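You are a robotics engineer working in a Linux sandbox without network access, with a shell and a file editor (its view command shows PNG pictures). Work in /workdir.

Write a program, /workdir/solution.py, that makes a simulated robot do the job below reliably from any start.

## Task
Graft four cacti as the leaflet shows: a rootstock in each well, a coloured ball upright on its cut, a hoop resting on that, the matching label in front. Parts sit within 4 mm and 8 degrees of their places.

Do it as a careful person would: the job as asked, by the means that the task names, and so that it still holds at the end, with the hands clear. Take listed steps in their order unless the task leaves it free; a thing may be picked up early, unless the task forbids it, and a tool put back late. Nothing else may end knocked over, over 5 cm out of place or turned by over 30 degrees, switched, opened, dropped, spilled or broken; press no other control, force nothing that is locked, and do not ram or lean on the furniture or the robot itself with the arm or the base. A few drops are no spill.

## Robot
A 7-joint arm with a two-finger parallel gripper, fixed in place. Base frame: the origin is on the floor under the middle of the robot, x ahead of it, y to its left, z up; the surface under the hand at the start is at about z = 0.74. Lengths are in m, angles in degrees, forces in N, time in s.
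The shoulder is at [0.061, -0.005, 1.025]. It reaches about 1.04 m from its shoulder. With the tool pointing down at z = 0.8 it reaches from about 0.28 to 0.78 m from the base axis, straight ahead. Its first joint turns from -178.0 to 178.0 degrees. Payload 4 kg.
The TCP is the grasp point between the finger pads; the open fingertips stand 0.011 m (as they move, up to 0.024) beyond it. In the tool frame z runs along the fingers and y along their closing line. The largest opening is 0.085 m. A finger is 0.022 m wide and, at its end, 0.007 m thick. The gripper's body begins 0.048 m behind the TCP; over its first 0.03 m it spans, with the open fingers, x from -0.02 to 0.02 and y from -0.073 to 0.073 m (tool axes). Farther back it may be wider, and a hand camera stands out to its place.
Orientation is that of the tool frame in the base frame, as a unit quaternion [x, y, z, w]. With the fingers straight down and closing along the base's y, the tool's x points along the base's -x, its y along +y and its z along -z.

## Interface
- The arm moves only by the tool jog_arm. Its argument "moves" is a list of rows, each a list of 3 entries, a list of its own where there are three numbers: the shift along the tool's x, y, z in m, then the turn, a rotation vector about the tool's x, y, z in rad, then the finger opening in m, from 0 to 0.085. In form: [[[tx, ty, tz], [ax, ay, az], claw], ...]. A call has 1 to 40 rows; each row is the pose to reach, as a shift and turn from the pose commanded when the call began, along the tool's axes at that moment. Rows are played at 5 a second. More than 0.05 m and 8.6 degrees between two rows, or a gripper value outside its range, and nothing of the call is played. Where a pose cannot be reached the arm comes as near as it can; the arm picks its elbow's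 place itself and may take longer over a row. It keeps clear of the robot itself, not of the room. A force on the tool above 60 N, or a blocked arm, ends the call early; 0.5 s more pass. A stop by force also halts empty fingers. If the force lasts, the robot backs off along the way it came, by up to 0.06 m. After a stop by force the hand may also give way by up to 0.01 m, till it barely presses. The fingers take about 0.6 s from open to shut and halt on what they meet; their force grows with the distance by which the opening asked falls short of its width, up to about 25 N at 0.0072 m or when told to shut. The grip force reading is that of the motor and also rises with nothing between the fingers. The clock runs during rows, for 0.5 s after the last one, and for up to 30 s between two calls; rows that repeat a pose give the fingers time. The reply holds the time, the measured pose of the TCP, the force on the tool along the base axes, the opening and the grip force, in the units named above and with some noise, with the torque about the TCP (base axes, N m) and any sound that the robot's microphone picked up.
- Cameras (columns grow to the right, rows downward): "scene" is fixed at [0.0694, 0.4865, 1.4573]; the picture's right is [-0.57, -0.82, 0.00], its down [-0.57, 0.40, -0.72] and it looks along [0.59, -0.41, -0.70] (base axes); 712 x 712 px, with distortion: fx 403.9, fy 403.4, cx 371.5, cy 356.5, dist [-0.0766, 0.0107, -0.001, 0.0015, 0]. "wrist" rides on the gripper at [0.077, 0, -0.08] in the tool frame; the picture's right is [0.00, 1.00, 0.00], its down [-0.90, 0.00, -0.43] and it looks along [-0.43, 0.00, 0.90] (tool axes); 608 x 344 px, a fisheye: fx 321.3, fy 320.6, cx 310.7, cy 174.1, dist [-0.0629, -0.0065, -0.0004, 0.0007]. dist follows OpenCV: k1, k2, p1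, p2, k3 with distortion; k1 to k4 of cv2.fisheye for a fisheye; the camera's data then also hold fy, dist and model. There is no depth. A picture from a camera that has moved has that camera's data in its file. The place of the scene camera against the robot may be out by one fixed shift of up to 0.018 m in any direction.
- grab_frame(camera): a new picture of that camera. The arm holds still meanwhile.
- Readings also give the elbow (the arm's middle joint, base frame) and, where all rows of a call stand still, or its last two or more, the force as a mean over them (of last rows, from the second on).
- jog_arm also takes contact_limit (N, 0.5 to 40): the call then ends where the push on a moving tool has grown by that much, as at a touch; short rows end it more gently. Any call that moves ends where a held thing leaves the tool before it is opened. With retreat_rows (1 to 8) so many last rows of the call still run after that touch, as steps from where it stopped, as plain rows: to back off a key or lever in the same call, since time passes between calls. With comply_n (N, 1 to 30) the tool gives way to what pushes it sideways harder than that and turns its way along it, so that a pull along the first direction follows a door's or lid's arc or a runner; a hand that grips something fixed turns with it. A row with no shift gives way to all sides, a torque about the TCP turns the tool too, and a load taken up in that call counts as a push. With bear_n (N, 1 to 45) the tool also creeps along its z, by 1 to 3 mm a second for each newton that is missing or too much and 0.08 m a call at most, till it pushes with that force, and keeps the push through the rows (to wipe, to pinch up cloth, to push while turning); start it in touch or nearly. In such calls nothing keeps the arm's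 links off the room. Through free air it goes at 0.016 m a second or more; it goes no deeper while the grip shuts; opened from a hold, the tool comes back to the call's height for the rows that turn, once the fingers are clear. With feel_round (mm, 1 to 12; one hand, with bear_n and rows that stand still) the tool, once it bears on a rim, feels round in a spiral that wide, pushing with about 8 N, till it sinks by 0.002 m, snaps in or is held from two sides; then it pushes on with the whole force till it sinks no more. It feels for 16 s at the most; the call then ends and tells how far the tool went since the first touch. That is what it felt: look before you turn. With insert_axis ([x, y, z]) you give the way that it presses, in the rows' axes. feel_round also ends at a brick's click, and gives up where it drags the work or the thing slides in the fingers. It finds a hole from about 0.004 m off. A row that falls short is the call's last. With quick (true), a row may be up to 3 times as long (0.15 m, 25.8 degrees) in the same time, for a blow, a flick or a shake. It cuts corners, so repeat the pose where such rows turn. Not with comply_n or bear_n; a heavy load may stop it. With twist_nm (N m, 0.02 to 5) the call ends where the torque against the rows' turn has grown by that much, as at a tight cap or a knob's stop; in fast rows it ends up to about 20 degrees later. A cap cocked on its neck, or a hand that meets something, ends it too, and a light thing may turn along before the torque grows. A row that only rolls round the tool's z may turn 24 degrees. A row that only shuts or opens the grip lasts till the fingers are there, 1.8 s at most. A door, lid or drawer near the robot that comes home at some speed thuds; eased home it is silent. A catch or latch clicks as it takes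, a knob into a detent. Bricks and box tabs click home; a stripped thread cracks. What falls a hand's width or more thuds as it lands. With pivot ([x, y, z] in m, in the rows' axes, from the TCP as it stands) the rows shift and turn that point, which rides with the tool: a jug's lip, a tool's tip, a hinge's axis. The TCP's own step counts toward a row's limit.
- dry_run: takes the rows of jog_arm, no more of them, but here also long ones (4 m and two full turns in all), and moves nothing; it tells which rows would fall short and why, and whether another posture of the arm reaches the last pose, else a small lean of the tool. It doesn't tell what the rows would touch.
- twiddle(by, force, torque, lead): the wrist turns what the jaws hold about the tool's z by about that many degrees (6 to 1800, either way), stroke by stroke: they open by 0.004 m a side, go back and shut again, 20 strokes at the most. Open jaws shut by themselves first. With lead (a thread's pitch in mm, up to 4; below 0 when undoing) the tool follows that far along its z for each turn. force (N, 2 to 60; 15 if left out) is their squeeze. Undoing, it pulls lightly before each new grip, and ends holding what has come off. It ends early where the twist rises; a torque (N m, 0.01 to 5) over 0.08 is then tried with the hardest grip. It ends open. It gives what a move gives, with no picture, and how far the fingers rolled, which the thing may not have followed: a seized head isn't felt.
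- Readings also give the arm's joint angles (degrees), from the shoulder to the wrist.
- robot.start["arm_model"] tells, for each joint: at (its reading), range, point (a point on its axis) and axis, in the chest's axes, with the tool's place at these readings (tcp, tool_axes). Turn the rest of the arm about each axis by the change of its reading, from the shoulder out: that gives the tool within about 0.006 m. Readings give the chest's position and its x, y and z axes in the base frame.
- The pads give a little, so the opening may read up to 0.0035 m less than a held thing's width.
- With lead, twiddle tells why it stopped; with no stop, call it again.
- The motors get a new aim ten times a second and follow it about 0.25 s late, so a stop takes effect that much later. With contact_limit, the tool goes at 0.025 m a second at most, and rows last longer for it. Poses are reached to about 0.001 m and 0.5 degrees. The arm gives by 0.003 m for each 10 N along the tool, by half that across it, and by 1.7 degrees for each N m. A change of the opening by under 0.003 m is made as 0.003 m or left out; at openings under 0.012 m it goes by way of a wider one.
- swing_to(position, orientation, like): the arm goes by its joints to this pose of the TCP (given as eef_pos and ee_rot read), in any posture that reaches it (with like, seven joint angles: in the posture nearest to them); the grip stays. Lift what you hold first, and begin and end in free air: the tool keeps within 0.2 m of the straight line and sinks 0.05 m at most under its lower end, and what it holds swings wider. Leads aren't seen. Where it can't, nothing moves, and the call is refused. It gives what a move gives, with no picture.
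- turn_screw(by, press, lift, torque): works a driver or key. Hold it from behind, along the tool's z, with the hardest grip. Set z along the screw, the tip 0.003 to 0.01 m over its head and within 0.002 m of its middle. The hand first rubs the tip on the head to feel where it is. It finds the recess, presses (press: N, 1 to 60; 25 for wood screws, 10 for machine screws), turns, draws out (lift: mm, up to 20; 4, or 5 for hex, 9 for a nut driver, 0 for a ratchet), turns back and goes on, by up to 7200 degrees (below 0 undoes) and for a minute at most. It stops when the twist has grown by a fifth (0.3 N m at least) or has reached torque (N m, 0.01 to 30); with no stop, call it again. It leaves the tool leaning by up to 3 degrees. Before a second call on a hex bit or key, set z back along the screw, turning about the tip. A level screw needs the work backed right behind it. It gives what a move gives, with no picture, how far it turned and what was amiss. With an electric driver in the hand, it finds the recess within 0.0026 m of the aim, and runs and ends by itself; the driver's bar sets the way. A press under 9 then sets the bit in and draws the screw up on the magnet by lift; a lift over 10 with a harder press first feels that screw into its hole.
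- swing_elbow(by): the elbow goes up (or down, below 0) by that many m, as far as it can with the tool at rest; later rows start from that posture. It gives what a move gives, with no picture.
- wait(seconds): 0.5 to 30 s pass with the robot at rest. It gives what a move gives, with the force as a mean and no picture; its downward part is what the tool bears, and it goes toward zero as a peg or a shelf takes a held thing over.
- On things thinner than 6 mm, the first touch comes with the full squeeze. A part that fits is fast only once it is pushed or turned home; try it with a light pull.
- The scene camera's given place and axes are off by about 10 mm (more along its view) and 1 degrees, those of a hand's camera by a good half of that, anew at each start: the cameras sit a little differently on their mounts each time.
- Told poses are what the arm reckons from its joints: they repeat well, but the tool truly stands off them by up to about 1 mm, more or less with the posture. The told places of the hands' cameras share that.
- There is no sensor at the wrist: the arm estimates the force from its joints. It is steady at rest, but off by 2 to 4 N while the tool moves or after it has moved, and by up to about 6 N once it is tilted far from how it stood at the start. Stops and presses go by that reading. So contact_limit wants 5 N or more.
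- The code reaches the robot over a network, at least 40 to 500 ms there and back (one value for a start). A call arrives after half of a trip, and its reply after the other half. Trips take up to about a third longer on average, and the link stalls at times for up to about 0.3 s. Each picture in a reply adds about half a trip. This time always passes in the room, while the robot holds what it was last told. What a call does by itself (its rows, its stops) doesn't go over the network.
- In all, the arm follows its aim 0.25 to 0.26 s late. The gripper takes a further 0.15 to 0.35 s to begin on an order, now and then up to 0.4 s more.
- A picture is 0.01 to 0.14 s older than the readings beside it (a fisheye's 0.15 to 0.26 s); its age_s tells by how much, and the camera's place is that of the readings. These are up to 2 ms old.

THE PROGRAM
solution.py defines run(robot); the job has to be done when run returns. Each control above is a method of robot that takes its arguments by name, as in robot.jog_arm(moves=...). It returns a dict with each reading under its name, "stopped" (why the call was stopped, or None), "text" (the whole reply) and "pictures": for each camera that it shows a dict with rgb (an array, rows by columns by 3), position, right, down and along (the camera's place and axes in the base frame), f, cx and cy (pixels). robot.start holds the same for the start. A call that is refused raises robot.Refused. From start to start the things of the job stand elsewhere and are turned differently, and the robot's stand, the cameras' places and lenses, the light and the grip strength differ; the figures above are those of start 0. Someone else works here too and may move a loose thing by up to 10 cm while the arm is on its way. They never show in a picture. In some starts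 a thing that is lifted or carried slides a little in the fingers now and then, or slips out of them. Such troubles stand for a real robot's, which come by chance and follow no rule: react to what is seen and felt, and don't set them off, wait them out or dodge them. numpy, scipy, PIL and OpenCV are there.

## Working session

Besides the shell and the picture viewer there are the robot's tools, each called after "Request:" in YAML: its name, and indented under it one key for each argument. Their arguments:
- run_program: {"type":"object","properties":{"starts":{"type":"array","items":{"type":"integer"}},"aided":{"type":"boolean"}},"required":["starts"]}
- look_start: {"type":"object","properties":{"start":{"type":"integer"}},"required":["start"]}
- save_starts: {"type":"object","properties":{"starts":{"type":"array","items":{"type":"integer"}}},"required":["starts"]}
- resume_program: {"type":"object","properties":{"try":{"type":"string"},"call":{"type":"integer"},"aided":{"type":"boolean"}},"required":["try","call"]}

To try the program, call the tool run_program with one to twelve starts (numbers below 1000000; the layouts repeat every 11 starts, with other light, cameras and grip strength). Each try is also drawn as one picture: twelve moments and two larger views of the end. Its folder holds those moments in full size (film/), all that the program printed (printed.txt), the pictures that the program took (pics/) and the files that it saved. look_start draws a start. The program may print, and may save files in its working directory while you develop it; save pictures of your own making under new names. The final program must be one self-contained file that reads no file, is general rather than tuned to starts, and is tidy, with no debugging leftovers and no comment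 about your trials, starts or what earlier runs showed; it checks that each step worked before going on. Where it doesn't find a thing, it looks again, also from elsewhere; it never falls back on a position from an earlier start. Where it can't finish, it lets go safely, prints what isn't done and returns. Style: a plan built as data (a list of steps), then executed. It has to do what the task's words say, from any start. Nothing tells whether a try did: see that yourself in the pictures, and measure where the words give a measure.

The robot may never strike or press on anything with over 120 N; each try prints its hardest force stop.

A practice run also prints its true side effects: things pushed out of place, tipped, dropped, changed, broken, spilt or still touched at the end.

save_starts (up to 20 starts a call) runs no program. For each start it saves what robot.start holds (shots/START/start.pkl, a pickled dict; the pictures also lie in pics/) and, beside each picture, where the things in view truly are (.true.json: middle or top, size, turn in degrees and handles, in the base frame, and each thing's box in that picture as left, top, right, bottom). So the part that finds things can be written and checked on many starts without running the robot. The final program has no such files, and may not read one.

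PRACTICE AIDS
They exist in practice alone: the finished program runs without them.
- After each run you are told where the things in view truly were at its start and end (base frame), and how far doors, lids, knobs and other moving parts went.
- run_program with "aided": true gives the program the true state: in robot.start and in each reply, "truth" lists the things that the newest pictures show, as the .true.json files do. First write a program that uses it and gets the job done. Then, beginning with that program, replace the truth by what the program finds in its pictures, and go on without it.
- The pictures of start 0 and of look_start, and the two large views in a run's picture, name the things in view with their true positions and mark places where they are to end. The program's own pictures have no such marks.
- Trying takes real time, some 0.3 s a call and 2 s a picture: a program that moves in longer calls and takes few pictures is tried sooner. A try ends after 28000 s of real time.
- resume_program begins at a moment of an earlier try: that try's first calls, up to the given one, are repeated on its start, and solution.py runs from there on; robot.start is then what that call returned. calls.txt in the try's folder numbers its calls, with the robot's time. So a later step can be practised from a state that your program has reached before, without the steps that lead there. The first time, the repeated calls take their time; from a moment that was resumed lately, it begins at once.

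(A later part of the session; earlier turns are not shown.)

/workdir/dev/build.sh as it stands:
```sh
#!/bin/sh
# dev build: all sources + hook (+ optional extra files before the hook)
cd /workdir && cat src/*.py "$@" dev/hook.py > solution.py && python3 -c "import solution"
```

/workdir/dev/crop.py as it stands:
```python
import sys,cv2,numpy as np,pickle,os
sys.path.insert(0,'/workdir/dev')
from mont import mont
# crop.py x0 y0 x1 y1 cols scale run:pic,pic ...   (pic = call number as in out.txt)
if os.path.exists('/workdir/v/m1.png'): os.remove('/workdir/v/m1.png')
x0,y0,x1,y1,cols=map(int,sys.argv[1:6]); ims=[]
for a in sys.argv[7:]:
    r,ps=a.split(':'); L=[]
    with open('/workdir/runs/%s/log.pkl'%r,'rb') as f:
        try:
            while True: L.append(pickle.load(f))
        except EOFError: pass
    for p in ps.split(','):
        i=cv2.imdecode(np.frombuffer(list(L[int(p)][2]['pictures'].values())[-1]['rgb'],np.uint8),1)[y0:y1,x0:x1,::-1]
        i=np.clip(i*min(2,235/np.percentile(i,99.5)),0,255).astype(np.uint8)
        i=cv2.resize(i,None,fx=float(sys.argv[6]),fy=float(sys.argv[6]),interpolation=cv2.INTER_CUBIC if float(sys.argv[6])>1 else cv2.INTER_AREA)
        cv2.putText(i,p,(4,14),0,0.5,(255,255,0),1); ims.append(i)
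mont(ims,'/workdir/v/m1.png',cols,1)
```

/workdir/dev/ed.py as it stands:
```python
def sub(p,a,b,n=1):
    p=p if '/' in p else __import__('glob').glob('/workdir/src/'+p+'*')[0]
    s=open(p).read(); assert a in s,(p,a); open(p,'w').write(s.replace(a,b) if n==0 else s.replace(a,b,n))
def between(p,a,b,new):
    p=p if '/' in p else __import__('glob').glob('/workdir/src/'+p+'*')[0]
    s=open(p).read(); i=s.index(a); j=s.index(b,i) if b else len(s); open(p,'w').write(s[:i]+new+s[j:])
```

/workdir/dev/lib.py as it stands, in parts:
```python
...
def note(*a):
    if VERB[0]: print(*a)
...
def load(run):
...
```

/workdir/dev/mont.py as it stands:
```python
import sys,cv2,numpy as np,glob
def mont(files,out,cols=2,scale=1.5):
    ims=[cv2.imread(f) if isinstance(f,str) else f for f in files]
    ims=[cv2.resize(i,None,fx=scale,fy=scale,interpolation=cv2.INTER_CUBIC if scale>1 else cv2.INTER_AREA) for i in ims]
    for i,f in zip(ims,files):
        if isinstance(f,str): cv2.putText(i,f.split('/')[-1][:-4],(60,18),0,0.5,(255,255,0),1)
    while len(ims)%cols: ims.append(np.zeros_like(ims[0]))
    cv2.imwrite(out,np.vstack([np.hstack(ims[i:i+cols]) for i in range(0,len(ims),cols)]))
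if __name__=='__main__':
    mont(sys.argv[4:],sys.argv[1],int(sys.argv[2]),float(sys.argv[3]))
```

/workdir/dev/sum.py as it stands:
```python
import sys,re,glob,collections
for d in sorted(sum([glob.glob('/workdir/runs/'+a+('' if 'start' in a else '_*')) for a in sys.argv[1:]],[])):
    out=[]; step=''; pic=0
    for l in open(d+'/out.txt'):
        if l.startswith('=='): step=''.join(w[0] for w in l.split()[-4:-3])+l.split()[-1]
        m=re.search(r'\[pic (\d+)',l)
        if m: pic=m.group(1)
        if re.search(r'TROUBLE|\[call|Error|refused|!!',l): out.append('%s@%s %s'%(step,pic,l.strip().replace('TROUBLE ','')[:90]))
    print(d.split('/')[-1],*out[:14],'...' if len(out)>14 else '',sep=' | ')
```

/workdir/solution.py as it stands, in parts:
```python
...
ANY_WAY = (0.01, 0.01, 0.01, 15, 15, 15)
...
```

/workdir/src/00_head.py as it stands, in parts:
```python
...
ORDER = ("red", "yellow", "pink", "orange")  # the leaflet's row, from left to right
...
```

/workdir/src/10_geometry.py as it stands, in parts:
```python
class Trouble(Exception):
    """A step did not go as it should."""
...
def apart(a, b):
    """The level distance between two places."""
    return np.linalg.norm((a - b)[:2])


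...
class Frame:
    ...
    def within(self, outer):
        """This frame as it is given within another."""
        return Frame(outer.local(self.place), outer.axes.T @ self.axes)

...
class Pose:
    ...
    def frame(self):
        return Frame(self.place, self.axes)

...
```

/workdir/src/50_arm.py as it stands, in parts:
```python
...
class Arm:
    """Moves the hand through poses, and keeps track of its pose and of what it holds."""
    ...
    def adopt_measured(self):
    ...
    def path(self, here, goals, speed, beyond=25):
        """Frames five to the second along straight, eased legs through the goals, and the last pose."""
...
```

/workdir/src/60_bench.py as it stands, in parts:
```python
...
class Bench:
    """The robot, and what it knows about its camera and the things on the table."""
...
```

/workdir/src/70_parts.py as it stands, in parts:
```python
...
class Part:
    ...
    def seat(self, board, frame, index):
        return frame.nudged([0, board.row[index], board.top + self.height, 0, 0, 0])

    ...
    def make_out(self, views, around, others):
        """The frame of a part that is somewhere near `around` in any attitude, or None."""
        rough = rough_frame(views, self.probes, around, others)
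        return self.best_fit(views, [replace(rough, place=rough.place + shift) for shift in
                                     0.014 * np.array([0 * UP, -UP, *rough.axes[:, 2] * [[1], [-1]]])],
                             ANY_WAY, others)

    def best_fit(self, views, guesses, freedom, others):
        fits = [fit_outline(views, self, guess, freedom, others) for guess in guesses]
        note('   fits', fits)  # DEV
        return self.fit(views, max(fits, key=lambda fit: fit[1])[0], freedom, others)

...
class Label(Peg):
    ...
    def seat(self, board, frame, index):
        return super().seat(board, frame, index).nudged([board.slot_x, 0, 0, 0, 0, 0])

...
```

View /workdir/v/m1.png

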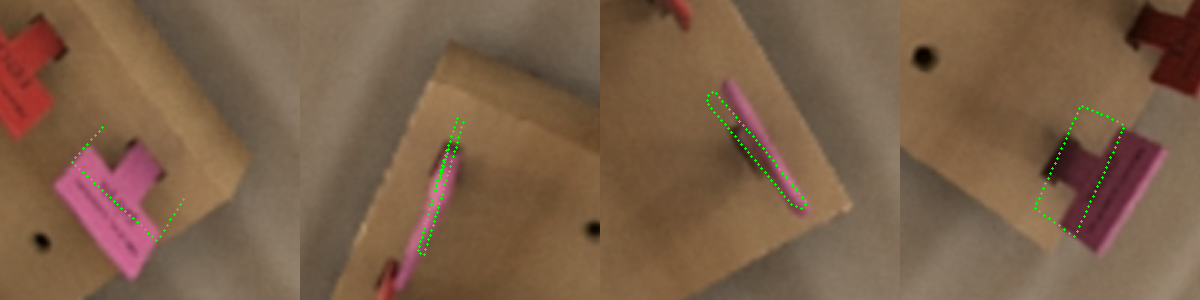

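```bash
cd /workdir && export OMP_NUM_THREADS=1 && python3 - <<'E'
exec(open('dev/ed.py').read())
between('70','        return self.best_fit(views, [replace(rough','\n    def best_fit','''        seats = [self.seat(board.kind, board.frame, index)
                 for board in views[0].boards for index in range(len(ORDER))]
        near = [seat for seat in seats if apart(seat.place, rough.place) < 0.025]
        return self.best_fit(views, [rough, *near], ANY_WAY, others)
''')
E
python3 dev/exam.py '' 012 | grep true
cat > dev/inject.py <<'E'
# ---- development: make held parts fall
import os as _os
_RATES = dict(Rootstock=RATE_POT, Ball=RATE_BALL, Hoop=RATE_HOOP, Label=RATE_LABEL)
_carry, _play = Bench.carry, Arm.play
_drop = dict(left=None, count=0)
def _carry_dropping(self, goal, corners):
    dice = _drop.setdefault('dice', np.random.default_rng(int(abs(self.mount[0]) * 1e9)))
    if _drop['count'] < MOST_DROPS and dice.random() < _RATES[type(self.arm.load.part).__name__]:
        _drop.update(left=int(dice.random() < 0.7), at=dice.random())
    _carry(self, goal, corners)
def _play_dropping(self, goals, speed, beyond=25, **options):
    if _drop['left'] is None: return _play(self, goals, speed, beyond, **options)
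    if _drop['left'] > 0:
        _drop['left'] -= 1; return _play(self, goals, speed, beyond, **options)
    _drop['left'] = None; _drop['count'] += 1
    frames, last = self.path(self.pose, goals, speed, beyond)
    k = int(_drop['at'] * len(frames)); frames = (frames + frames[-1:] * 4)[:k + 3]
    note('  !! DROP', self.load.part, k, frames[-1])
    opens = [self.opening] * k + [self.load.width + 0.006] * 6 + [self.opening] * 4
    frames += frames[-1:] * 7
    for first in range(0, len(frames), 40):
        batch = frames[first:first + 40]
        rows = [[row.place.tolist(), Rotation.from_matrix(row.axes).as_rotvec().tolist(), o] for row, o in zip((frame.within(self.aim) for frame in batch), opens[first:])]
        self.reading = self.robot.jog_arm(moves=rows); self.aim = batch[-1]
        if self.reading['stopped']: break
    self.adopt_measured(); self.load = None
    raise Trouble("it slipped out of the fingers")
Bench.carry, Arm.play = _carry_dropping, _play_dropping
E
cat > dev/inj.sh <<'E'
#!/bin/sh
# inj.sh pot ball hoop label most
cd /workdir && echo "RATE_POT,RATE_BALL,RATE_HOOP,RATE_LABEL,MOST_DROPS=$1,$2,$3,$4,$5" > /tmp/rates.py && dev/build.sh /tmp/rates.py dev/inject.py
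E
chmod +x dev/inj.sh; dev/build.sh
```

```text
012_start8@91 yellow label sup 0.80 lean 1 | true at [-0.084 -0.41   0.782] tilt 0 err [ 0.9 -0.3  0.3]
012_start8@293 yellow label sup 0.71 lean 4 | true at [-0.084 -0.41   0.782] tilt 0 err [ 1.8 -0.   0.7]
012_start8@375 yellow label sup 0.75 lean 3 | true at [-0.084 -0.41   0.782] tilt 0 err [ 1.6 -0.1  0.8]
012_start8@414 pink label sup 0.82 lean 1 | true at [-0.084 -0.26   0.782] tilt 0 err [ 1.4 -0.2  0.2]
012_start8@523 yellow label sup 0.81 lean 4 | true at [-0.084 -0.41   0.782] tilt 0 err [ 1.9 -0.1  0.9]
012_start8@598 yellow label sup 0.85 lean 4 | true at [-0.084 -0.41   0.782] tilt 0 err [ 1.9 -0.4  0.7]
012_start8@664 yellow label sup 0.96 lean 90 | true at [-0.054 -0.533  0.741] tilt 90 err [0.3 0.6 0. ]
012_start8@701 yellow label sup 0.79 lean 4 | true at [-0.083 -0.41   0.782] tilt 3 err [ 0.1 -0.   1.1]
012_start8@756 yellow label sup 0.80 lean 7 | true at [-0.083 -0.41   0.782] tilt 3 err [1.3 0.2 0.9]
012_start8@838 yellow label sup 0.81 lean 7 | true at [-0.083 -0.41   0.782] tilt 3 err [ 1.2 -0.2  0.9]
```

Request:
run_program:
  starts: [1,5,7,9]
  aided: true

```text
start 1: the program ran to its end; ended at 813 s after 362 calls; force stops 0; side effects: none; picture: runs/013_start1/film.png
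truly, at the start (base frame, m): potted rootstock middle [0.683, -0.02, 0.785], turned 15.0 degrees; red cactus ball middle [0.474, 0.1, 0.753], turned -82.0 degrees; grafting hoop middle [0.577, -0.455, 0.812], turned -1.0 degrees; red plant label middle [0.486, -0.501, 0.782], turned -91.0 degrees; potted rootstock middle [0.582, 0.05, 0.785], turned -82.0 degrees; yellow cactus ball middle [0.414, -0.012, 0.753], turned -102.0 degrees; grafting hoop middle [0.576, -0.504, 0.812], turned -1.0 degrees; potted rootstock middle [0.772, 0.04, 0.785], turned -104.0 degrees; pink cactus ball middle [0.56, 0.2, 0.753], turned 105.0 degrees; grafting hoop middle [0.575, -0.554, 0.812], turned -1.0 degrees; pink plant label middle [0.487, -0.451, 0.782], turned -91.0 degrees; potted rootstock middle [0.69, 0.11, 0.785], turned -77.0 degrees; orange cactus ball middle [0.587, 0.127, 0.753], turned -53.0 degrees; grafting hoop middle [0.574, -0.604, 0.812], turned -1.0 degrees; orange plant label middle [0.485, -0.551, 0.782], turned -91.0 degrees
truly, at the end (base frame, m): potted rootstock middle [0.576, -0.311, 0.795], turned 14.0 degrees; red cactus ball middle [0.58, -0.073, 0.853], turned -98.0 degrees; grafting hoop middle [0.58, -0.073, 0.818], turned -1.0 degrees; red plant label middle [0.515, -0.071, 0.788], turned -91.0 degrees; potted rootstock middle [0.578, -0.231, 0.795], turned -113.0 degrees; yellow cactus ball middle [0.579, -0.152, 0.853], turned -118.0 degrees; grafting hoop middle [0.579, -0.153, 0.818], turned -1.0 degrees; yellow plant label middle [0.512, -0.151, 0.788], turned -91.0 degrees; potted rootstock middle [0.579, -0.151, 0.795], turned -120.0 degrees; pink cactus ball middle [0.577, -0.233, 0.853], turned 58.0 degrees; grafting hoop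 middle [0.577, -0.232, 0.818], turned -1.0 degrees; pink plant label middle [0.511, -0.231, 0.788], turned -91.0 degrees; potted rootstock middle [0.58, -0.072, 0.795], turned -93.0 degrees; orange cactus ball middle [0.576, -0.312, 0.853], turned -98.0 degrees; grafting hoop middle [0.575, -0.312, 0.818], turned -1.0 degrees; orange plant label middle [0.508, -0.311, 0.788], turned -91.0 degrees
All four cacti are grafted.

start 5: the program ran to its end; ended at 1215 s after 524 calls; force stops 0; side effects: none; picture: runs/013_start5/film.png
truly, at the start (base frame, m): potted rootstock middle [0.613, 0.084, 0.785], turned -21.0 degrees; red cactus ball middle [0.419, 0.072, 0.753], turned -95.0 degrees; grafting hoop middle [0.577, -0.434, 0.812], turned 0.0 degrees; red plant label middle [0.487, -0.482, 0.782], turned -90.0 degrees; potted rootstock middle [0.591, 0.221, 0.785], turned -91.0 degrees; yellow cactus ball middle [0.386, -0.022, 0.753], turned 22.0 degrees; grafting hoop middle [0.577, -0.484, 0.812], turned 0.0 degrees; potted rootstock middle [0.69, 0.069, 0.785], turned -99.0 degrees; pink cactus ball middle [0.597, 0.297, 0.753], turned -86.0 degrees; grafting hoop middle [0.577, -0.534, 0.812], turned 0.0 degrees; pink plant label middle [0.487, -0.432, 0.782], turned -90.0 degrees; potted rootstock middle [0.712, 0.215, 0.785], turned -110.0 degrees; orange cactus ball middle [0.53, 0.158, 0.753], turned -102.0 degrees; grafting hoop middle [0.577, -0.584, 0.812], turned 0.0 degrees; orange plant label middle [0.487, -0.532, 0.782], turned -90.0 degrees
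truly, at the end (base frame, m): potted rootstock middle [0.572, -0.291, 0.795], turned -81.0 degrees; red cactus ball middle [0.572, -0.052, 0.853], turned -110.0 degrees; grafting hoop middle [0.572, -0.052, 0.818], turned 0.0 degrees; red plant label middle [0.506, -0.052, 0.788], turned -90.0 degrees; potted rootstock middle [0.572, -0.132, 0.795], turned -121.0 degrees; yellow cactus ball middle [0.572, -0.132, 0.853], turned 7.0 degrees; grafting hoop middle [0.572, -0.132, 0.818], turned 0.0 degrees; yellow plant label middle [0.506, -0.132, 0.788], turned -90.0 degrees; potted rootstock middle [0.572, -0.211, 0.795], turned -115.0 degrees; pink cactus ball middle [0.572, -0.212, 0.853], turned -146.0 degrees; grafting hoop middle [0.572, -0.211, 0.818], turned 0.0 degrees; pink plant label middle [0.506, -0.212, 0.788], turned -90.0 degrees; potted rootstock middle [0.572, -0.05, 0.795], turned -140.0 degrees; orange cactus ball middle [0.572, -0.292, 0.853], turned -157.0 degrees; grafting hoop middle [0.572, -0.292, 0.818], turned 0.0 degrees; orange plant label middle [0.506, -0.292, 0.788], turned -90.0 degrees
Trouble with the pink ball at well 3: it is no longer there.
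Trouble with the red label at well 1: it is not found standing.
Trouble with the red label at well 1: it is not found standing.
All four cacti are grafted.

start 7: the program ran to its end; ended at 876 s after 409 calls; force stops 0; side effects: none; picture: runs/013_start7/film.png
truly, at the start (base frame, m): potted rootstock middle [0.624, 0.231, 0.785], turned -112.0 degrees; red cactus ball middle [0.514, 0.338, 0.753], turned -78.0 degrees; grafting hoop middle [0.654, -0.265, 0.812], turned 4.0 degrees; red plant label middle [0.568, -0.32, 0.782], turned -86.0 degrees; potted rootstock middle [0.627, 0.379, 0.785], turned -38.0 degrees; yellow cactus ball middle [0.429, 0.139, 0.753], turned -104.0 degrees; grafting hoop middle [0.658, -0.315, 0.812], turned 4.0 degrees; yellow plant label middle [0.575, -0.42, 0.782], turned -86.0 degrees; potted rootstock middle [0.751, 0.274, 0.785], turned -69.0 degrees; pink cactus ball middle [0.467, 0.445, 0.753], turned -123.0 degrees; grafting hoop middle [0.661, -0.365, 0.812], turned 4.0 degrees; pink plant label middle [0.564, -0.27, 0.782], turned -86.0 degrees; potted rootstock middle [0.754, 0.378, 0.785], turned -106.0 degrees; orange cactus ball middle [0.423, 0.24, 0.753], turned -123.0 degrees; grafting hoop middle [0.665, -0.415, 0.812], turned 4.0 degrees; orange plant label middle [0.571, -0.37, 0.782], turned -86.0 degrees
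truly, at the end (base frame, m): potted rootstock middle [0.638, -0.123, 0.795], turned -138.0 degrees; red cactus ball middle [0.62, 0.115, 0.853], turned -104.0 degrees; grafting hoop middle [0.621, 0.114, 0.818], turned 4.0 degrees; red plant label middle [0.554, 0.11, 0.788], turned -85.0 degrees; potted rootstock middle [0.626, 0.037, 0.795], turned -64.0 degrees; yellow cactus ball middle [0.626, 0.035, 0.853], turned -115.0 degrees; grafting hoop middle [0.627, 0.035, 0.818], turned 4.0 degrees; yellow plant label middle [0.561, 0.031, 0.788], turned -85.0 degrees; potted rootstock middle [0.632, -0.044, 0.795], turned -50.0 degrees; pink cactus ball middle [0.632, -0.044, 0.853], turned -178.0 degrees; grafting hoop middle [0.633, -0.045, 0.818], turned 4.0 degrees; pink plant label middle [0.567, -0.049, 0.788], turned -86.0 degrees; potted rootstock middle [0.62, 0.116, 0.795], turned -146.0 degrees; orange cactus ball middle [0.638, -0.124, 0.853], turned -152.0 degrees; grafting hoop middle [0.638, -0.124, 0.818], turned 4.0 degrees; orange plant label middle [0.572, -0.129, 0.788], turned -86.0 degrees
Trouble with the orange ball at well 4: it does not come to rest on its seat.
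All four cacti are grafted.

start 9: the program ran to its end; ended at 1375 s after 599 calls; force stops 0; side effects: none; picture: runs/013_start9/film.png
truly, at the start (base frame, m): potted rootstock middle [0.765, 0.01, 0.785], turned -131.0 degrees; red cactus ball middle [0.626, 0.108, 0.753], turned -100.0 degrees; grafting hoop middle [0.542, -0.381, 0.812], turned -10.0 degrees; red plant label middle [0.445, -0.412, 0.782], turned -100.0 degrees; potted rootstock middle [0.646, 0.195, 0.785], turned -80.0 degrees; yellow cactus ball middle [0.549, 0.118, 0.753], turned 4.0 degrees; grafting hoop middle [0.533, -0.43, 0.812], turned -10.0 degrees; yellow plant label middle [0.427, -0.51, 0.782], turned -100.0 degrees; potted rootstock middle [0.725, 0.107, 0.785], turned 52.0 degrees; pink cactus ball middle [0.695, 0.331, 0.753], turned -103.0 degrees; grafting hoop middle [0.524, -0.479, 0.812], turned -10.0 degrees; pink plant label middle [0.454, -0.363, 0.782], turned -100.0 degrees; potted rootstock middle [0.854, 0.117, 0.785], turned 62.0 degrees; orange cactus ball middle [0.448, 0.108, 0.753], turned -133.0 degrees; grafting hoop middle [0.515, -0.528, 0.812], turned -10.0 degrees; orange plant label middle [0.436, -0.461, 0.782], turned -100.0 degrees
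truly, at the end (base frame, m): potted rootstock middle [0.562, -0.239, 0.795], turned -156.0 degrees; red cactus ball middle [0.626, 0.108, 0.753], turned -100.0 degrees; grafting hoop middle [0.592, -0.083, 0.818], turned -10.0 degrees; red plant label middle [0.445, -0.412, 0.782], turned -100.0 degrees; potted rootstock middle [0.593, -0.083, 0.795], turned -103.0 degrees; grafting hoop middle [0.577, -0.161, 0.818], turned -10.0 degrees; yellow plant label middle [0.527, -0.071, 0.788], turned -100.0 degrees; potted rootstock middle [0.577, -0.16, 0.795], turned 28.0 degrees; grafting hoop middle [0.562, -0.24, 0.818], turned -10.0 degrees; pink plant label middle [0.512, -0.149, 0.788], turned -100.0 degrees; potted rootstock middle [0.653, 0.151, 0.785], turned 134.0 degrees; orange cactus ball middle [0.564, -0.239, 0.853], turned -172.0 degrees; grafting hoop middle [0.515, -0.528, 0.812], turned -10.0 degrees; orange plant label middle [0.499, -0.228, 0.788], turned -100.0 degrees
Trouble with the rootstock at well 1: it is no longer there.
Trouble with the rootstock at well 1: it slipped out of the fingers.
Trouble with the rootstock at well 1: it does not come to rest on its seat.
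Trouble with the rootstock at well 1: it does not come to rest on its seat.
Trouble with the rootstock at well 1: it does not come to rest on its seat.
Trouble with the rootstock at well 1: it does not come to rest on its seat.
Trouble with the rootstock at well 1: it does not come to rest on its seat.
Trouble with the hoop at well 2: it slipped out of the fingers.
Not done: the rootstock at well 1, the red ball at well 1, the hoop at well 1, the red label at well 1.
```

```bash
cd /workdir && python3 dev/sum.py 013; grep -n -v "fit \|pic " runs/013_start9/out.txt | sed -n 1,75p | cut -c1-200
```

```text
013_start1 | 
013_start5 | @33 !! missing orange ball | b3@181 it is no longer there | b3@190 !! missing pink ball | h2@293 !! missing red label | h4@378 !! missing red label | l1@420 it is not found standing | l1@428 it is not found standing | 
013_start7 | b4@179 it does not come to rest on its seat | b4@194 !! missing orange ball | 
013_start9 | r1@88 it is no longer there | r1@98 !! missing rootstock | r1@118 [call 120] None stopped in row 5: the held thing left the tool; the commanded pose is now  | r1@118 it slipped out of the fingers | r1@129 !! missing rootstock | r1@163 !! missing rootstock | r1@192 it does not come to rest on its seat | r1@208 !! missing rootstock | r1@234 it does not come to rest on its seat | r1@250 !! missing rootstock | r1@276 it does not come to rest on its seat | r1@292 !! missing rootstock | r1@318 it does not come to rest on its seat | r1@334 !! missing rootstock | ...
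9:calib [ 0.9 -1.6  4.5] [-0.16  0.76 -0.68] F(0.5844 -0.1214 0.0000 y-10.0 l0.0) [12, 10, 6, 12, 6, 11, 9] 0.3263
19:  rack F(0.5297 -0.4557 0.0000 y-10.0 l0.0) [[-0.023  3.172 -0.07 ]
20: [ 0.217  3.074  0.57 ]
21: [-0.048  3.522  0.034]
22: [ 0.06   3.178  0.565]]
32:  spotted rootstock F(0.6451 0.1949 0.7850 y0.0 l0.0) TRUE-est [0.9 0.1 0. ] yaw -80.0 tilt 0
33:  spotted rootstock F(0.7238 0.1080 0.7850 y0.0 l0.0) TRUE-est [ 1.2 -1.   0. ] yaw 52.0 tilt 0
34:  spotted rootstock F(0.7671 0.0111 0.7850 y0.0 l0.0) TRUE-est [-2.1 -1.1  0. ] yaw -131.0 tilt 0
35:  spotted rootstock F(0.8547 0.1186 0.7850 y0.0 l0.0) TRUE-est [-0.7 -1.6  0. ] yaw 62.0 tilt 0
36:  spotted red ball F(0.6265 0.1087 0.7510 y0.0 l0.0) TRUE-est [-0.5 -0.7  0. ] yaw -100.0 tilt 0
37:  spotted yellow ball F(0.5494 0.1184 0.7510 y0.0 l0.0) TRUE-est [-0.4 -0.4  0. ] yaw 4.0 tilt 0
38:  spotted pink ball F(0.6942 0.3326 0.7510 y0.0 l0.0) TRUE-est [ 0.8 -1.6  0. ] yaw -103.0 tilt 0
40:  spotted orange ball F(0.4484 0.1075 0.7510 y0.0 l0.0) TRUE-est [-0.4  0.5  0. ] yaw -133.0 tilt 0
41:== the rootstock at well 4
42:  relocate rootstock F(0.7671 0.0111 0.7850 y0.0 l0.0) P(0.7667 0.0122 0.7919 h110.0 t-10.0) 0.05 0.0061 P(0.5636 -0.2384 0.8019 h445.0 t-10.0) (3,)
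45:   shows 0.9833
46:  width 0.0492 19.7 [0.7, -0.5, 1.1]
49:  carry lift 0.052 P(0.7656 0.0106 0.8439 h110.0 t-10.0) P(0.5636 -0.2384 0.8479 h445.0 t-10.0)
51:  board [-0.792  0.054  0.   ] TRUE-est [ 0.1  0.9 -0.7] yaw -156.0 tilt 0
52:  met True [-0.155 -0.205  0.198]
57:== the rootstock at well 3
58:  relocate rootstock F(0.7238 0.1080 0.7850 y0.0 l0.0) P(0.7238 0.1080 0.7903 h100.0 t0.0) 0.05 0.0058 P(0.5774 -0.1608 0.8003 h435.0 t0.0) (2,)
61:   shows 1.0
62:  width 0.0496 17.2 [-0.3, -1.1, 0.7]
65:  carry lift 0.058 P(0.7250 0.1061 0.8483 h100.0 t0.0) P(0.5774 -0.1608 0.8483 h435.0 t0.0)
67:  board [-0.453  0.085  0.   ] TRUE-est [ 0.2  1.6 -0.3] yaw 27.0 tilt 0
68:  met True [-0.314 -0.511 -0.095]
74:== the rootstock at well 2
75:  relocate rootstock F(0.6451 0.1949 0.7850 y0.0 l0.0) P(0.6451 0.1949 0.7903 h110.0 t0.0) 0.05 0.0058 P(0.5913 -0.0820 0.8003 h445.0 t0.0) (1,)
78:   shows 1.0
79:  width 0.0488 18.6 [-0.5, 0.0, 0.0]
82:  carry lift 0.058 P(0.6465 0.1940 0.8483 h110.0 t0.0) P(0.5913 -0.0820 0.8483 h445.0 t0.0)
84:  board [ 0.288 -0.288  0.   ] TRUE-est [0.  2.3 0.1] yaw -105.0 tilt 0
85:  met True [-0.094 -0.812  1.001]
92:== the rootstock at well 1
93:  relocate rootstock F(0.8547 0.1186 0.7850 y0.0 l0.0) P(0.8519 0.1191 0.7928 h170.0 t-20.0) 0.05 0.0079 P(0.6034 -0.0011 0.8028 h490.0 t-20.0) (0,)
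96:   shows 0.0
97:  TROUBLE it is no longer there
104:  !! missing rootstock
110:   fits [(F(0.7927 0.0967 0.7826 y158.5 l1.4), np.float64(0.6666666666666666))]
112:  examined rootstock [0.808 0.106 0.77 ] F(0.7926 0.0967 0.7825 y158.8 l1.3) TRUE-est [-0.6  0.3  2.5] yaw 63.0 tilt 0
113:== the rootstock at well 1
114:  relocate rootstock F(0.7926 0.0967 0.7825 y-21.2 l0.0) P(0.7916 0.0973 0.7894 h150.0 t-10.0) 0.05 0.0064 P(0.6050 -0.0020 0.8019 h461.2 t-10.0) (0,)
117:   shows 0.9667
118:  width 0.0496 19.1 [0.3, 0.5, 1.2]
121:  carry lift 0.058 P(0.7921 0.0972 0.8474 h150.0 t-10.0) P(0.6050 -0.0020 0.8479 h461.2 t-10.0)
122:  [call 120] None stopped in row 5: the held thing left the tool; the commanded pose is now the measured one
123:  TROUBLE it slipped out of the fingers
130:  !! missing rootstock
137:   fits [(F(0.7897 0.0634 0.7640 y158.3 l85.9), np.float64(0.6101321585903083))]
139:  examined rootstock [0.782 0.043 0.77 ] F(0.7900 0.0633 0.7638 y160.2 l85.9) TRUE-est [-0.   0.7  0.2] yaw 133.0 tilt 84
140:== the rootstock at well 1
141:  relocate rootstock F(0.7900 0.0633 0.7638 y160.2 l85.9) P(0.7881 0.0569 0.7734 h73.2 t35.0) 0.05 0.0168 P(0.6487 0.1590 0.7924 h116.6 t-50.9) ()
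143:   shows 1.0
144:  width 0.0488 19.4 [-0.5, -1.6, 0.4]
145:  carry lift 0.046 P(0.7881 0.0569 0.8194 h73.2 t35.0) P(0.6487 0.1590 0.8384 h116.6 t-50.9)
146:  down [-0.102  0.037  1.227]
153:  !! missing rootstock
161:   fits [(F(0.6535 0.1489 0.7820 y103.8 l1.7), np.float64(0.7473903966597077))]
163:  examined rootstock [0.665 0.168 0.77 ] F(0.6535 0.1489 0.7819 y100.8 l1.7) TRUE-est [-0.5  0.1  3.1] yaw 130.0 tilt 0
164:== the rootstock at well 1
165:  relocate rootstock F(0.6535 0.1489 0.7819 y-79.2 l0.0) P(0.6535 0.1489 0.7872 h90.0 t0.0) 0.05 0.0059 P(0.6052 -0.0032 0.8003 h444.2 t0.0) (0,)
168:   shows 0.9833
169:  width 0.0492 19.0 [0.6, 0.3, 1.6]
172:  carry lift 0.058 P(0.6531 0.1492 0.8452 h90.0 t0.0) P(0.6052 -0.0032 0.8463 h444.2 t0.0)
174:  board [ 0.732 -0.436  0.   ] TRUE-est [0.6 0.2 2.8] yaw 124.0 tilt 0
175:  met False [ 0.068 -0.04  -3.066]
176:  TROUBLE it does not come to rest on its seat
177:  carry lift 0.052 P(0.6058 -0.0035 0.8486 h84.2 t0.0) P(0.6527 0.1510 0.8486 h459.2 t0.0)
178:  down [ 0.561  0.173 -3.066]
185:  !! missing rootstock
192:   fits [(F(0.6536 0.1507 0.7816 y106.6 l1.7), np.float64(0.7473903966597077))]
194:  examined rootstock [0.664 0.17  0.77 ] F(0.6535 0.1507 0.7816 y106.7 l1.8) TRUE-est [-0.5  0.3  3.4] yaw 138.0 tilt 0
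195:== the rootstock at well 1
196:  relocate rootstock F(0.6535 0.1507 0.7816 y-73.3 l0.0) P(0.6535 0.1507 0.7869 h90.0 t0.0) 0.05 0.0058 P(0.6052 -0.0032 0.8003 h453.3 t0.0) (0,)
```

```bash
cd /workdir && awk '/== the orange ball at well 4/{n++} n==1' runs/013_start7/out.txt | grep -v "fit root" | head -30 | cut -c1-200; echo; sed -n 26,62p runs/013_start5/out.txt | cut -c1-200;  grep -n -B12 -A14 "missing red label" runs/013_start5/out.txt | head -50| cut -c1-200
```

```text
== the orange ball at well 4
  relocate orange ball F(0.4236 0.2396 0.7510 y0.0 l0.0) P(0.4236 0.2396 0.7657 h120.0 t0.0) 0.03 0.012 P(0.6385 -0.1246 0.8657 h439.3 t0.0) (3,)
  [pic 172]
   fit orange ball 1 F(0.4230 0.2395 0.7510 y0.0 l0.0) 0.9167 moved [-0.593 -0.133  0.   ] TRUE-est [-0.   0.5  0. ] yaw -123.0 tilt 0
   shows 0.8667
  width 0.03 8.2 [-1.2, 0.7, -1.2]
  [pic 176]
   fit orange ball 1 F(0.4222 0.2389 0.7510 y0.0 l0.0) 0.65 moved [-0.82  -0.549  0.   ] TRUE-est [-0.2  1.1  0. ] yaw -123.0 tilt 0
  carry lift 0.013 P(0.4230 0.2395 0.7787 h120.0 t0.0) P(0.6385 -0.1246 0.8787 h439.3 t0.0)
  [pic 179]
  board [-0.56   0.082  0.   ] TRUE-est [-0.7  0.6 -0.1] yaw -163.0 tilt 0
  met False [-0.155  0.109  0.199]
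  TROUBLE it does not come to rest on its seat
  carry lift 0.019 P(0.6380 -0.1243 0.8810 h79.3 t0.0) P(0.4248 0.1803 0.8810 h124.3 t0.0)
  down [ 0.046 -0.633  0.099]
  [pic 190]
  [pic 192]
   fit pink ball 2 F(0.6324 -0.0449 0.8518 y4.3 l0.0) 0.975 moved [-0.075 -0.084  0.762] TRUE-est [-0.4  0.9 -0.8] yaw -178.0 tilt 0
   fit yellow ball 2 F(0.6256 0.0347 0.8508 y4.3 l0.0) 0.8667 moved [-0.848 -0.253 -0.205] TRUE-est [0.4 0.3 0.2] yaw -115.0 tilt 0
   fit red ball 2 F(0.6203 0.1150 0.8511 y4.3 l0.0) 0.9583 moved [-0.062  0.276  0.081] TRUE-est [-0.3  0.  -0.1] yaw -104.0 tilt 0
  [pic 194]
  rack F(0.0046 -0.3358 0.0000 y0.0 l0.0)
   fit hoop 1 F(0.6539 -0.2671 0.8740 y4.3 l0.0) 0.875 moved [ 0.19  -2.434 -0.016] TRUE-est [0.1 2.1 0. ] yaw 4.0 tilt 2
   fit hoop 1 F(0.6565 -0.3176 0.8762 y4.3 l0.0) 0.8667 moved [-1.006 -3.102  2.193] TRUE-est [ 1.5  2.6 -2.2] yaw 4.0 tilt 2
   fit hoop 1 F(0.6605 -0.3673 0.8756 y4.3 l0.0) 0.8833 moved [-0.716 -2.926  1.642] TRUE-est [ 0.5  2.3 -1.6] yaw 4.0 tilt 2
   fit hoop 1 F(0.6647 -0.4170 0.8754 y4.3 l0.0) 0.9286 moved [-0.352 -2.795  1.439] TRUE-est [ 0.3  2.  -1.4] yaw 4.0 tilt 2
   fit red label 1 F(0.5678 -0.3210 0.8020 y4.3 l0.0) 0.8919 moved [0.068 0.296 0.014] TRUE-est [ 0.2  1.  -0. ] yaw -86.0 tilt 0
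   fit yellow label 1 F(0.5755 -0.4209 0.8029 y4.3 l0.0) 0.7895 moved [0.257 0.118 0.863] TRUE-est [-0.5  0.9 -0.9] yaw -86.0 tilt 0
   fit pink label 1 F(0.5640 -0.2710 0.8020 y4.3 l0.0) 0.8514 moved [-0.01   0.439 -0.016] TRUE-est [0. 1. 0.] yaw -86.0 tilt 0
   fit orange label 1 F(0.5714 -0.3709 0.8029 y4.3 l0.0) 0.8378 moved [-0.069  0.295  0.949] TRUE-est [-0.4  0.9 -0.9] yaw -86.0 tilt 0

   fit hoop 1 F(0.5757 -0.5859 0.8748 y-0.1 l0.0) 0.9643 moved [-0.315 -3.287  0.822] TRUE-est [ 1.3  1.9 -0.8] yaw 0.0 tilt 2
   fit red label 1 F(0.4861 -0.4824 0.8021 y-0.1 l0.0) 0.875 moved [-0.06   0.023  0.111] TRUE-est [ 0.9  0.4 -0.1] yaw -90.0 tilt 0
   fit yellow label 1 F(0.4859 -0.5823 0.8028 y-0.1 l0.0) 0.8267 moved [-0.096  0.12   0.806] TRUE-est [ 1.1  0.3 -0.8] yaw -90.0 tilt 0
   fit pink label 1 F(0.4864 -0.4321 0.8019 y-0.1 l0.0) 0.8493 moved [ 0.16   0.338 -0.148] TRUE-est [0.6 0.1 0.1] yaw -90.0 tilt 0
   fit orange label 1 F(0.4861 -0.5325 0.8026 y-0.1 l0.0) 0.875 moved [-0.011 -0.078  0.595] TRUE-est [ 0.9  0.5 -0.6] yaw -90.0 tilt 0
  [pic 21]
  spotted rootstock F(0.6115 0.0829 0.7850 y0.0 l0.0) TRUE-est [1.5 1.1 0. ] yaw -21.0 tilt 0
  spotted rootstock F(0.7124 0.2147 0.7850 y0.0 l0.0) TRUE-est [-0.4  0.3  0. ] yaw -110.0 tilt 0
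  spotted rootstock F(0.6863 0.0676 0.7850 y0.0 l0.0) TRUE-est [3.7 1.4 0. ] yaw -99.0 tilt 0
  spotted rootstock F(0.5898 0.2189 0.7850 y0.0 l0.0) TRUE-est [1.2 2.1 0. ] yaw -91.0 tilt 0
  spotted pink ball F(0.5968 0.2975 0.7510 y0.0 l0.0) TRUE-est [ 0.2 -0.5  0. ] yaw -86.0 tilt 0
  [pic 23]
  spotted red ball F(0.4191 0.0720 0.7510 y0.0 l0.0) TRUE-est [-0.1  0.   0. ] yaw -95.0 tilt 0
  [pic 25]
  [pic 27]
  spotted yellow ball F(0.3853 -0.0225 0.7510 y0.0 l0.0) TRUE-est [0.7 0.5 0. ] yaw 22.0 tilt 0
  [pic 29]
  [pic 31]
   fit yellow label 2 F(0.5055 -0.1320 0.8080 y-0.1 l0.0) 0.0066 moved [-0.023  0.02   0.   ] TRUE-est [ -18.5 -450.    -6. ] yaw -90.0 tilt 0
   fit rootstock 2 F(0.5691 -0.0524 0.7948 y-0.1 l0.0) 0.0476 moved [-2.555 -0.291 -0.231] TRUE-est [ 43.9 136.4  -9.8] yaw -21.0 tilt 0
   fit rootstock 2 F(0.5743 -0.1319 0.7952 y-0.1 l0.0) 0.0077 moved [2.808 0.239 0.239] TRUE-est [ 38.7 215.9 -10.2] yaw -21.0 tilt 0
  [pic 33]
  !! missing orange ball
  [pic 35]
  [pic 38]
  [pic 41]
  [pic 44]
  [pic 48]
  [pic 52]
   fit orange ball 5 F(0.5295 0.1576 0.7526 y-121.2 l124.5) 0.7667 moved [-0.327  1.798  0.718] TRUE-est [-1.1  0.5  1.5] yaw -102.0 tilt 0
   fits [(F(0.5302 0.1579 0.7511 y-65.5 l15.4), np.float64(0.7833333333333333))]
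   fit orange ball 5 F(0.5302 0.1579 0.7510 y-65.5 l15.4) 0.7833 moved [ 0.004 -0.    -0.005] TRUE-est [-0.4  0.6  0. ] yaw -102.0 tilt 0
  examined orange ball [0.519 0.144 0.77 ] F(0.5302 0.1579 0.7510 y-65.5 l15.4) TRUE-est [-0.4  0.6  0. ] yaw -102.0 tilt 0
== the rootstock at well 4
  relocate rootstock F(0.6115 0.0829 0.7850 y0.0 l0.0) P(0.6107 0.0839 0.7919 h130.0 t-10.0) 0.05 0.0061 P(0.5716 -0.2910 0.8019 h429.9 t-10.0) (3,)
  [pic 55]
   fit rootstock 1 F(0.6137 0.0826 0.7850 y0.0 l0.0) 0.869 moved [ 2.158 -0.311  0.   ] TRUE-est [-0.7  1.4  0. ] yaw -21.0 tilt 0
311-   fit rootstock 2 F(0.5709 -0.0517 0.7943 y-0.1 l0.0) 0.6452 moved [-0.72   0.465 -0.707] TRUE-est [1.1 1.7 0.7] yaw -140.0 tilt 0
312-   fit rootstock 2 F(0.5705 -0.1329 0.7939 y-0.1 l0.0) 0.6396 moved [-0.962 -0.757 -1.131] TRUE-est [1.5 0.9 1.1] yaw -121.0 tilt 0
313-   fit rootstock 2 F(0.5708 -0.2121 0.7937 y-0.1 l0.0) 0.6512 moved [-0.594  0.01  -1.305] TRUE-est [1.2 1.1 1.3] yaw -115.0 tilt 0
314-   fit rootstock 2 F(0.5706 -0.2913 0.7948 y-0.1 l0.0) 0.6508 moved [-0.601  0.856 -0.209] TRUE-est [1.4 0.3 0.2] yaw -81.0 tilt 0
315-  [pic 293]
316-  rack F(0.0047 -0.3351 0.0000 y0.0 l0.0)
317-   fit hoop 1 F(0.5755 -0.5361 0.8749 y-0.1 l0.0) 0.9167 moved [ 0.019 -3.892  0.923] TRUE-est [ 1.5  2.1 -0.9] yaw 0.0 tilt 2
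318-   fit hoop 1 F(0.5752 -0.5857 0.8750 y-0.1 l0.0) 0.9643 moved [-0.106 -3.505  0.971] TRUE-est [ 1.8  1.7 -1. ] yaw 0.0 tilt 2
319-   fit yellow label 1 F(0.4857 -0.5825 0.8027 y-0.1 l0.0) 0.8667 moved [ 0.34  -0.414  0.676] TRUE-est [ 1.3  0.5 -0.7] yaw -90.0 tilt 0
320-   fit pink label 1 F(0.4862 -0.4321 0.8018 y-0.1 l0.0) 0.8082 moved [ 0.593 -0.036 -0.158] TRUE-est [0.8 0.1 0.2] yaw -90.0 tilt 0
321-   fit orange label 1 F(0.4858 -0.4825 0.8025 y-0.1 l0.0) 0.8649 moved [ 0.221 -0.468  0.489] TRUE-est [  1.2 -49.5  -0.5] yaw -90.0 tilt 0
322-   fit orange label 1 F(0.4856 -0.5323 0.8027 y-0.1 l0.0) 0.863 moved [ 0.138 -0.277  0.72 ] TRUE-est [ 1.4  0.3 -0.7] yaw -90.0 tilt 0
323:  !! missing red label
324-  [pic 295]
325-  [pic 298]
326-  [pic 301]
327-  [pic 304]
328-  [pic 307]
329-  [pic 310]
330-  [pic 313]
331-  [pic 316]
332-  [pic 319]
333-  [pic 322]
334-  [pic 325]
335-  [pic 327]
336-  [pic 330]
337-  [pic 333]
--
387-   fit yellow ball 2 F(0.5718 -0.1321 0.8502 y-0.1 l0.0) 0.9016 moved [ 0.313  0.027 -0.799] TRUE-est [0.2 0.1 0.8] yaw 7.0 tilt 0
388-   fit red ball 2 F(0.5717 -0.0530 0.8515 y-0.1 l0.0) 0.9722 moved [ 0.088 -0.891  0.508] TRUE-est [ 0.3  1.  -0.5] yaw -110.0 tilt 0
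389-   fit rootstock 2 F(0.5710 -0.0517 0.7941 y-0.1 l0.0) 0.6694 moved [-0.674  0.38  -0.896] TRUE-est [1.  1.7 0.9] yaw -140.0 tilt 0
390-   fit rootstock 2 F(0.5703 -0.1328 0.7941 y-0.1 l0.0) 0.6486 moved [-1.206 -0.718 -0.887] TRUE-est [1.7 0.8 0.9] yaw -121.0 tilt 0
391-   fit rootstock 2 F(0.5707 -0.2123 0.7938 y-0.1 l0.0) 0.6126 moved [-0.656 -0.163 -1.199] TRUE-est [1.3 1.3 1.2] yaw -115.0 tilt 0
392-   fit rootstock 2 F(0.5708 -0.2917 0.7943 y-0.1 l0.0) 0.626 moved [-0.374  0.456 -0.75 ] TRUE-est [1.2 0.7 0.7] yaw -81.0 tilt 0
393-  [pic 378]
394-  rack F(0.0050 -0.3348 0.0000 y0.0 l0.0)
395-   fit yellow label 1 F(0.4859 -0.5820 0.8027 y-0.1 l0.0) 0.8533 moved [ 0.169 -0.191  0.694] TRUE-est [ 1.1  0.  -0.7] yaw -90.0 tilt 0
396-   fit pink label 1 F(0.4863 -0.4318 0.8019 y-0.1 l0.0) 0.8493 moved [ 0.407  0.033 -0.109] TRUE-est [ 0.7 -0.2  0.1] yaw -90.0 tilt 0
397-   fit orange label 1 F(0.4860 -0.4822 0.8025 y-0.1 l0.0) 0.8514 moved [ 0.119 -0.333  0.519] TRUE-est [  1.  -49.8  -0.5] yaw -90.0 tilt 0
398-   fit orange label 1 F(0.4858 -0.5322 0.8026 y-0.1 l0.0) 0.8904 moved [ 0.064 -0.386  0.622] TRUE-est [ 1.2  0.2 -0.6] yaw -90.0 tilt 0
399:  !! missing red label
400-  [pic 380]
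401-  [pic 383]
402-  [pic 386]
403-  [pic 389]
404-  [pic 392]
405-  [pic 395]
406-  [pic 398]
407-  [pic 401]
408-  [pic 404]
```

```bash
cd /workdir && awk '$1>=179 && $1<=184' runs/013_start7/moves.txt | cut -c1-220; python3 - <<'E'
exec(open('/workdir/dev/lib.py').read())
L=load('013_start7')
for i in (181,182): print(len(L[i][1]['moves']),L[i][1]['moves'][-1],L[i][2]['text'][:300])
E
python3 dev/crop.py 0 0 608 344 2 1 013_start5:21,23,25,27,29,293
```

```text
180 jog_arm 351.7 [0.6377, -0.1238, 0.8788] [-1.7, 47.2, 21.7, 68.2, -17.2, 67.9, -77.4] [-0.5, 1.1, -1.5] 0.03 8.3  
181 jog_arm 352.9 [0.6382, -0.1246, 0.8753] [-1.5, 47.2, 21.8, 68.7, -17.1, 66.9, -77.4] [0.5, 0.2, 0.6] 0.03 8.7  
182 jog_arm 356.4 [0.6378, -0.1242, 0.8662] [-1.4, 47.8, 21.7, 69.5, -17.3, 65.6, -77.2] [-1.4, 0.3, 4.5] 0.03 8.0  
183 jog_arm 357.9 [0.6378, -0.1243, 0.8812] [-1.4, 46.8, 21.9, 68.4, -16.9, 67.6, -77.5] [1.1, -0.4, 0.7] 0.03 8.7  
184 jog_arm 365.2 [0.4246, 0.18, 0.7786] [30.3, 36.7, 5.9, 113.9, -7.1, 29.7, -75.3] [1.0, 0.5, 0.6] 0.0297 8.0  
3 [[0.00022806214687368188, -0.0001813805334077224, 0.0038988499217047813], [0.0021776673224183987, 0.0005066592283611064, -0.001728759084532635], 0.024999999999999998] clock: 352.9
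eef_pos: [0.6382, -0.1246, 0.8753]
ee_rot: [-0.637, 0.771, -0.002, 0.0]
wrist_force: [0.5, 0.2, 0.6]
moment: [-0.1, 0.31, -0.1]
opening: 0.03
grasp_force: 8.7
joint angles: [-1.5, 47.2, 21.8, 68.7, -17.1, 66.9, -77.4]
elbow: [0.37, -0.0143, 1.3091]
joints allow a turn about the tool's z
15 [[3.1840816777831217e-18, -4.591145278569953e-35, 0.013000000000000012], [0.0, 0.0, 0.0], 0.024999999999999998] clock: 356.4
eef_pos: [0.6378, -0.1242, 0.8662]
ee_rot: [-0.637, 0.771, -0.002, 0.0]
wrist_force: [-1.4, 0.3, 4.5]
moment: [-0.02, 0.44, -0.12]
opening: 0.03
grasp_force: 8.0
joint angles: [-1.4, 47.8, 21.7, 69.5, -17.3, 65.6, -77.2]
elbow: [0.3731, -0.014, 1.3059]
joints allow a turn about the tool
```

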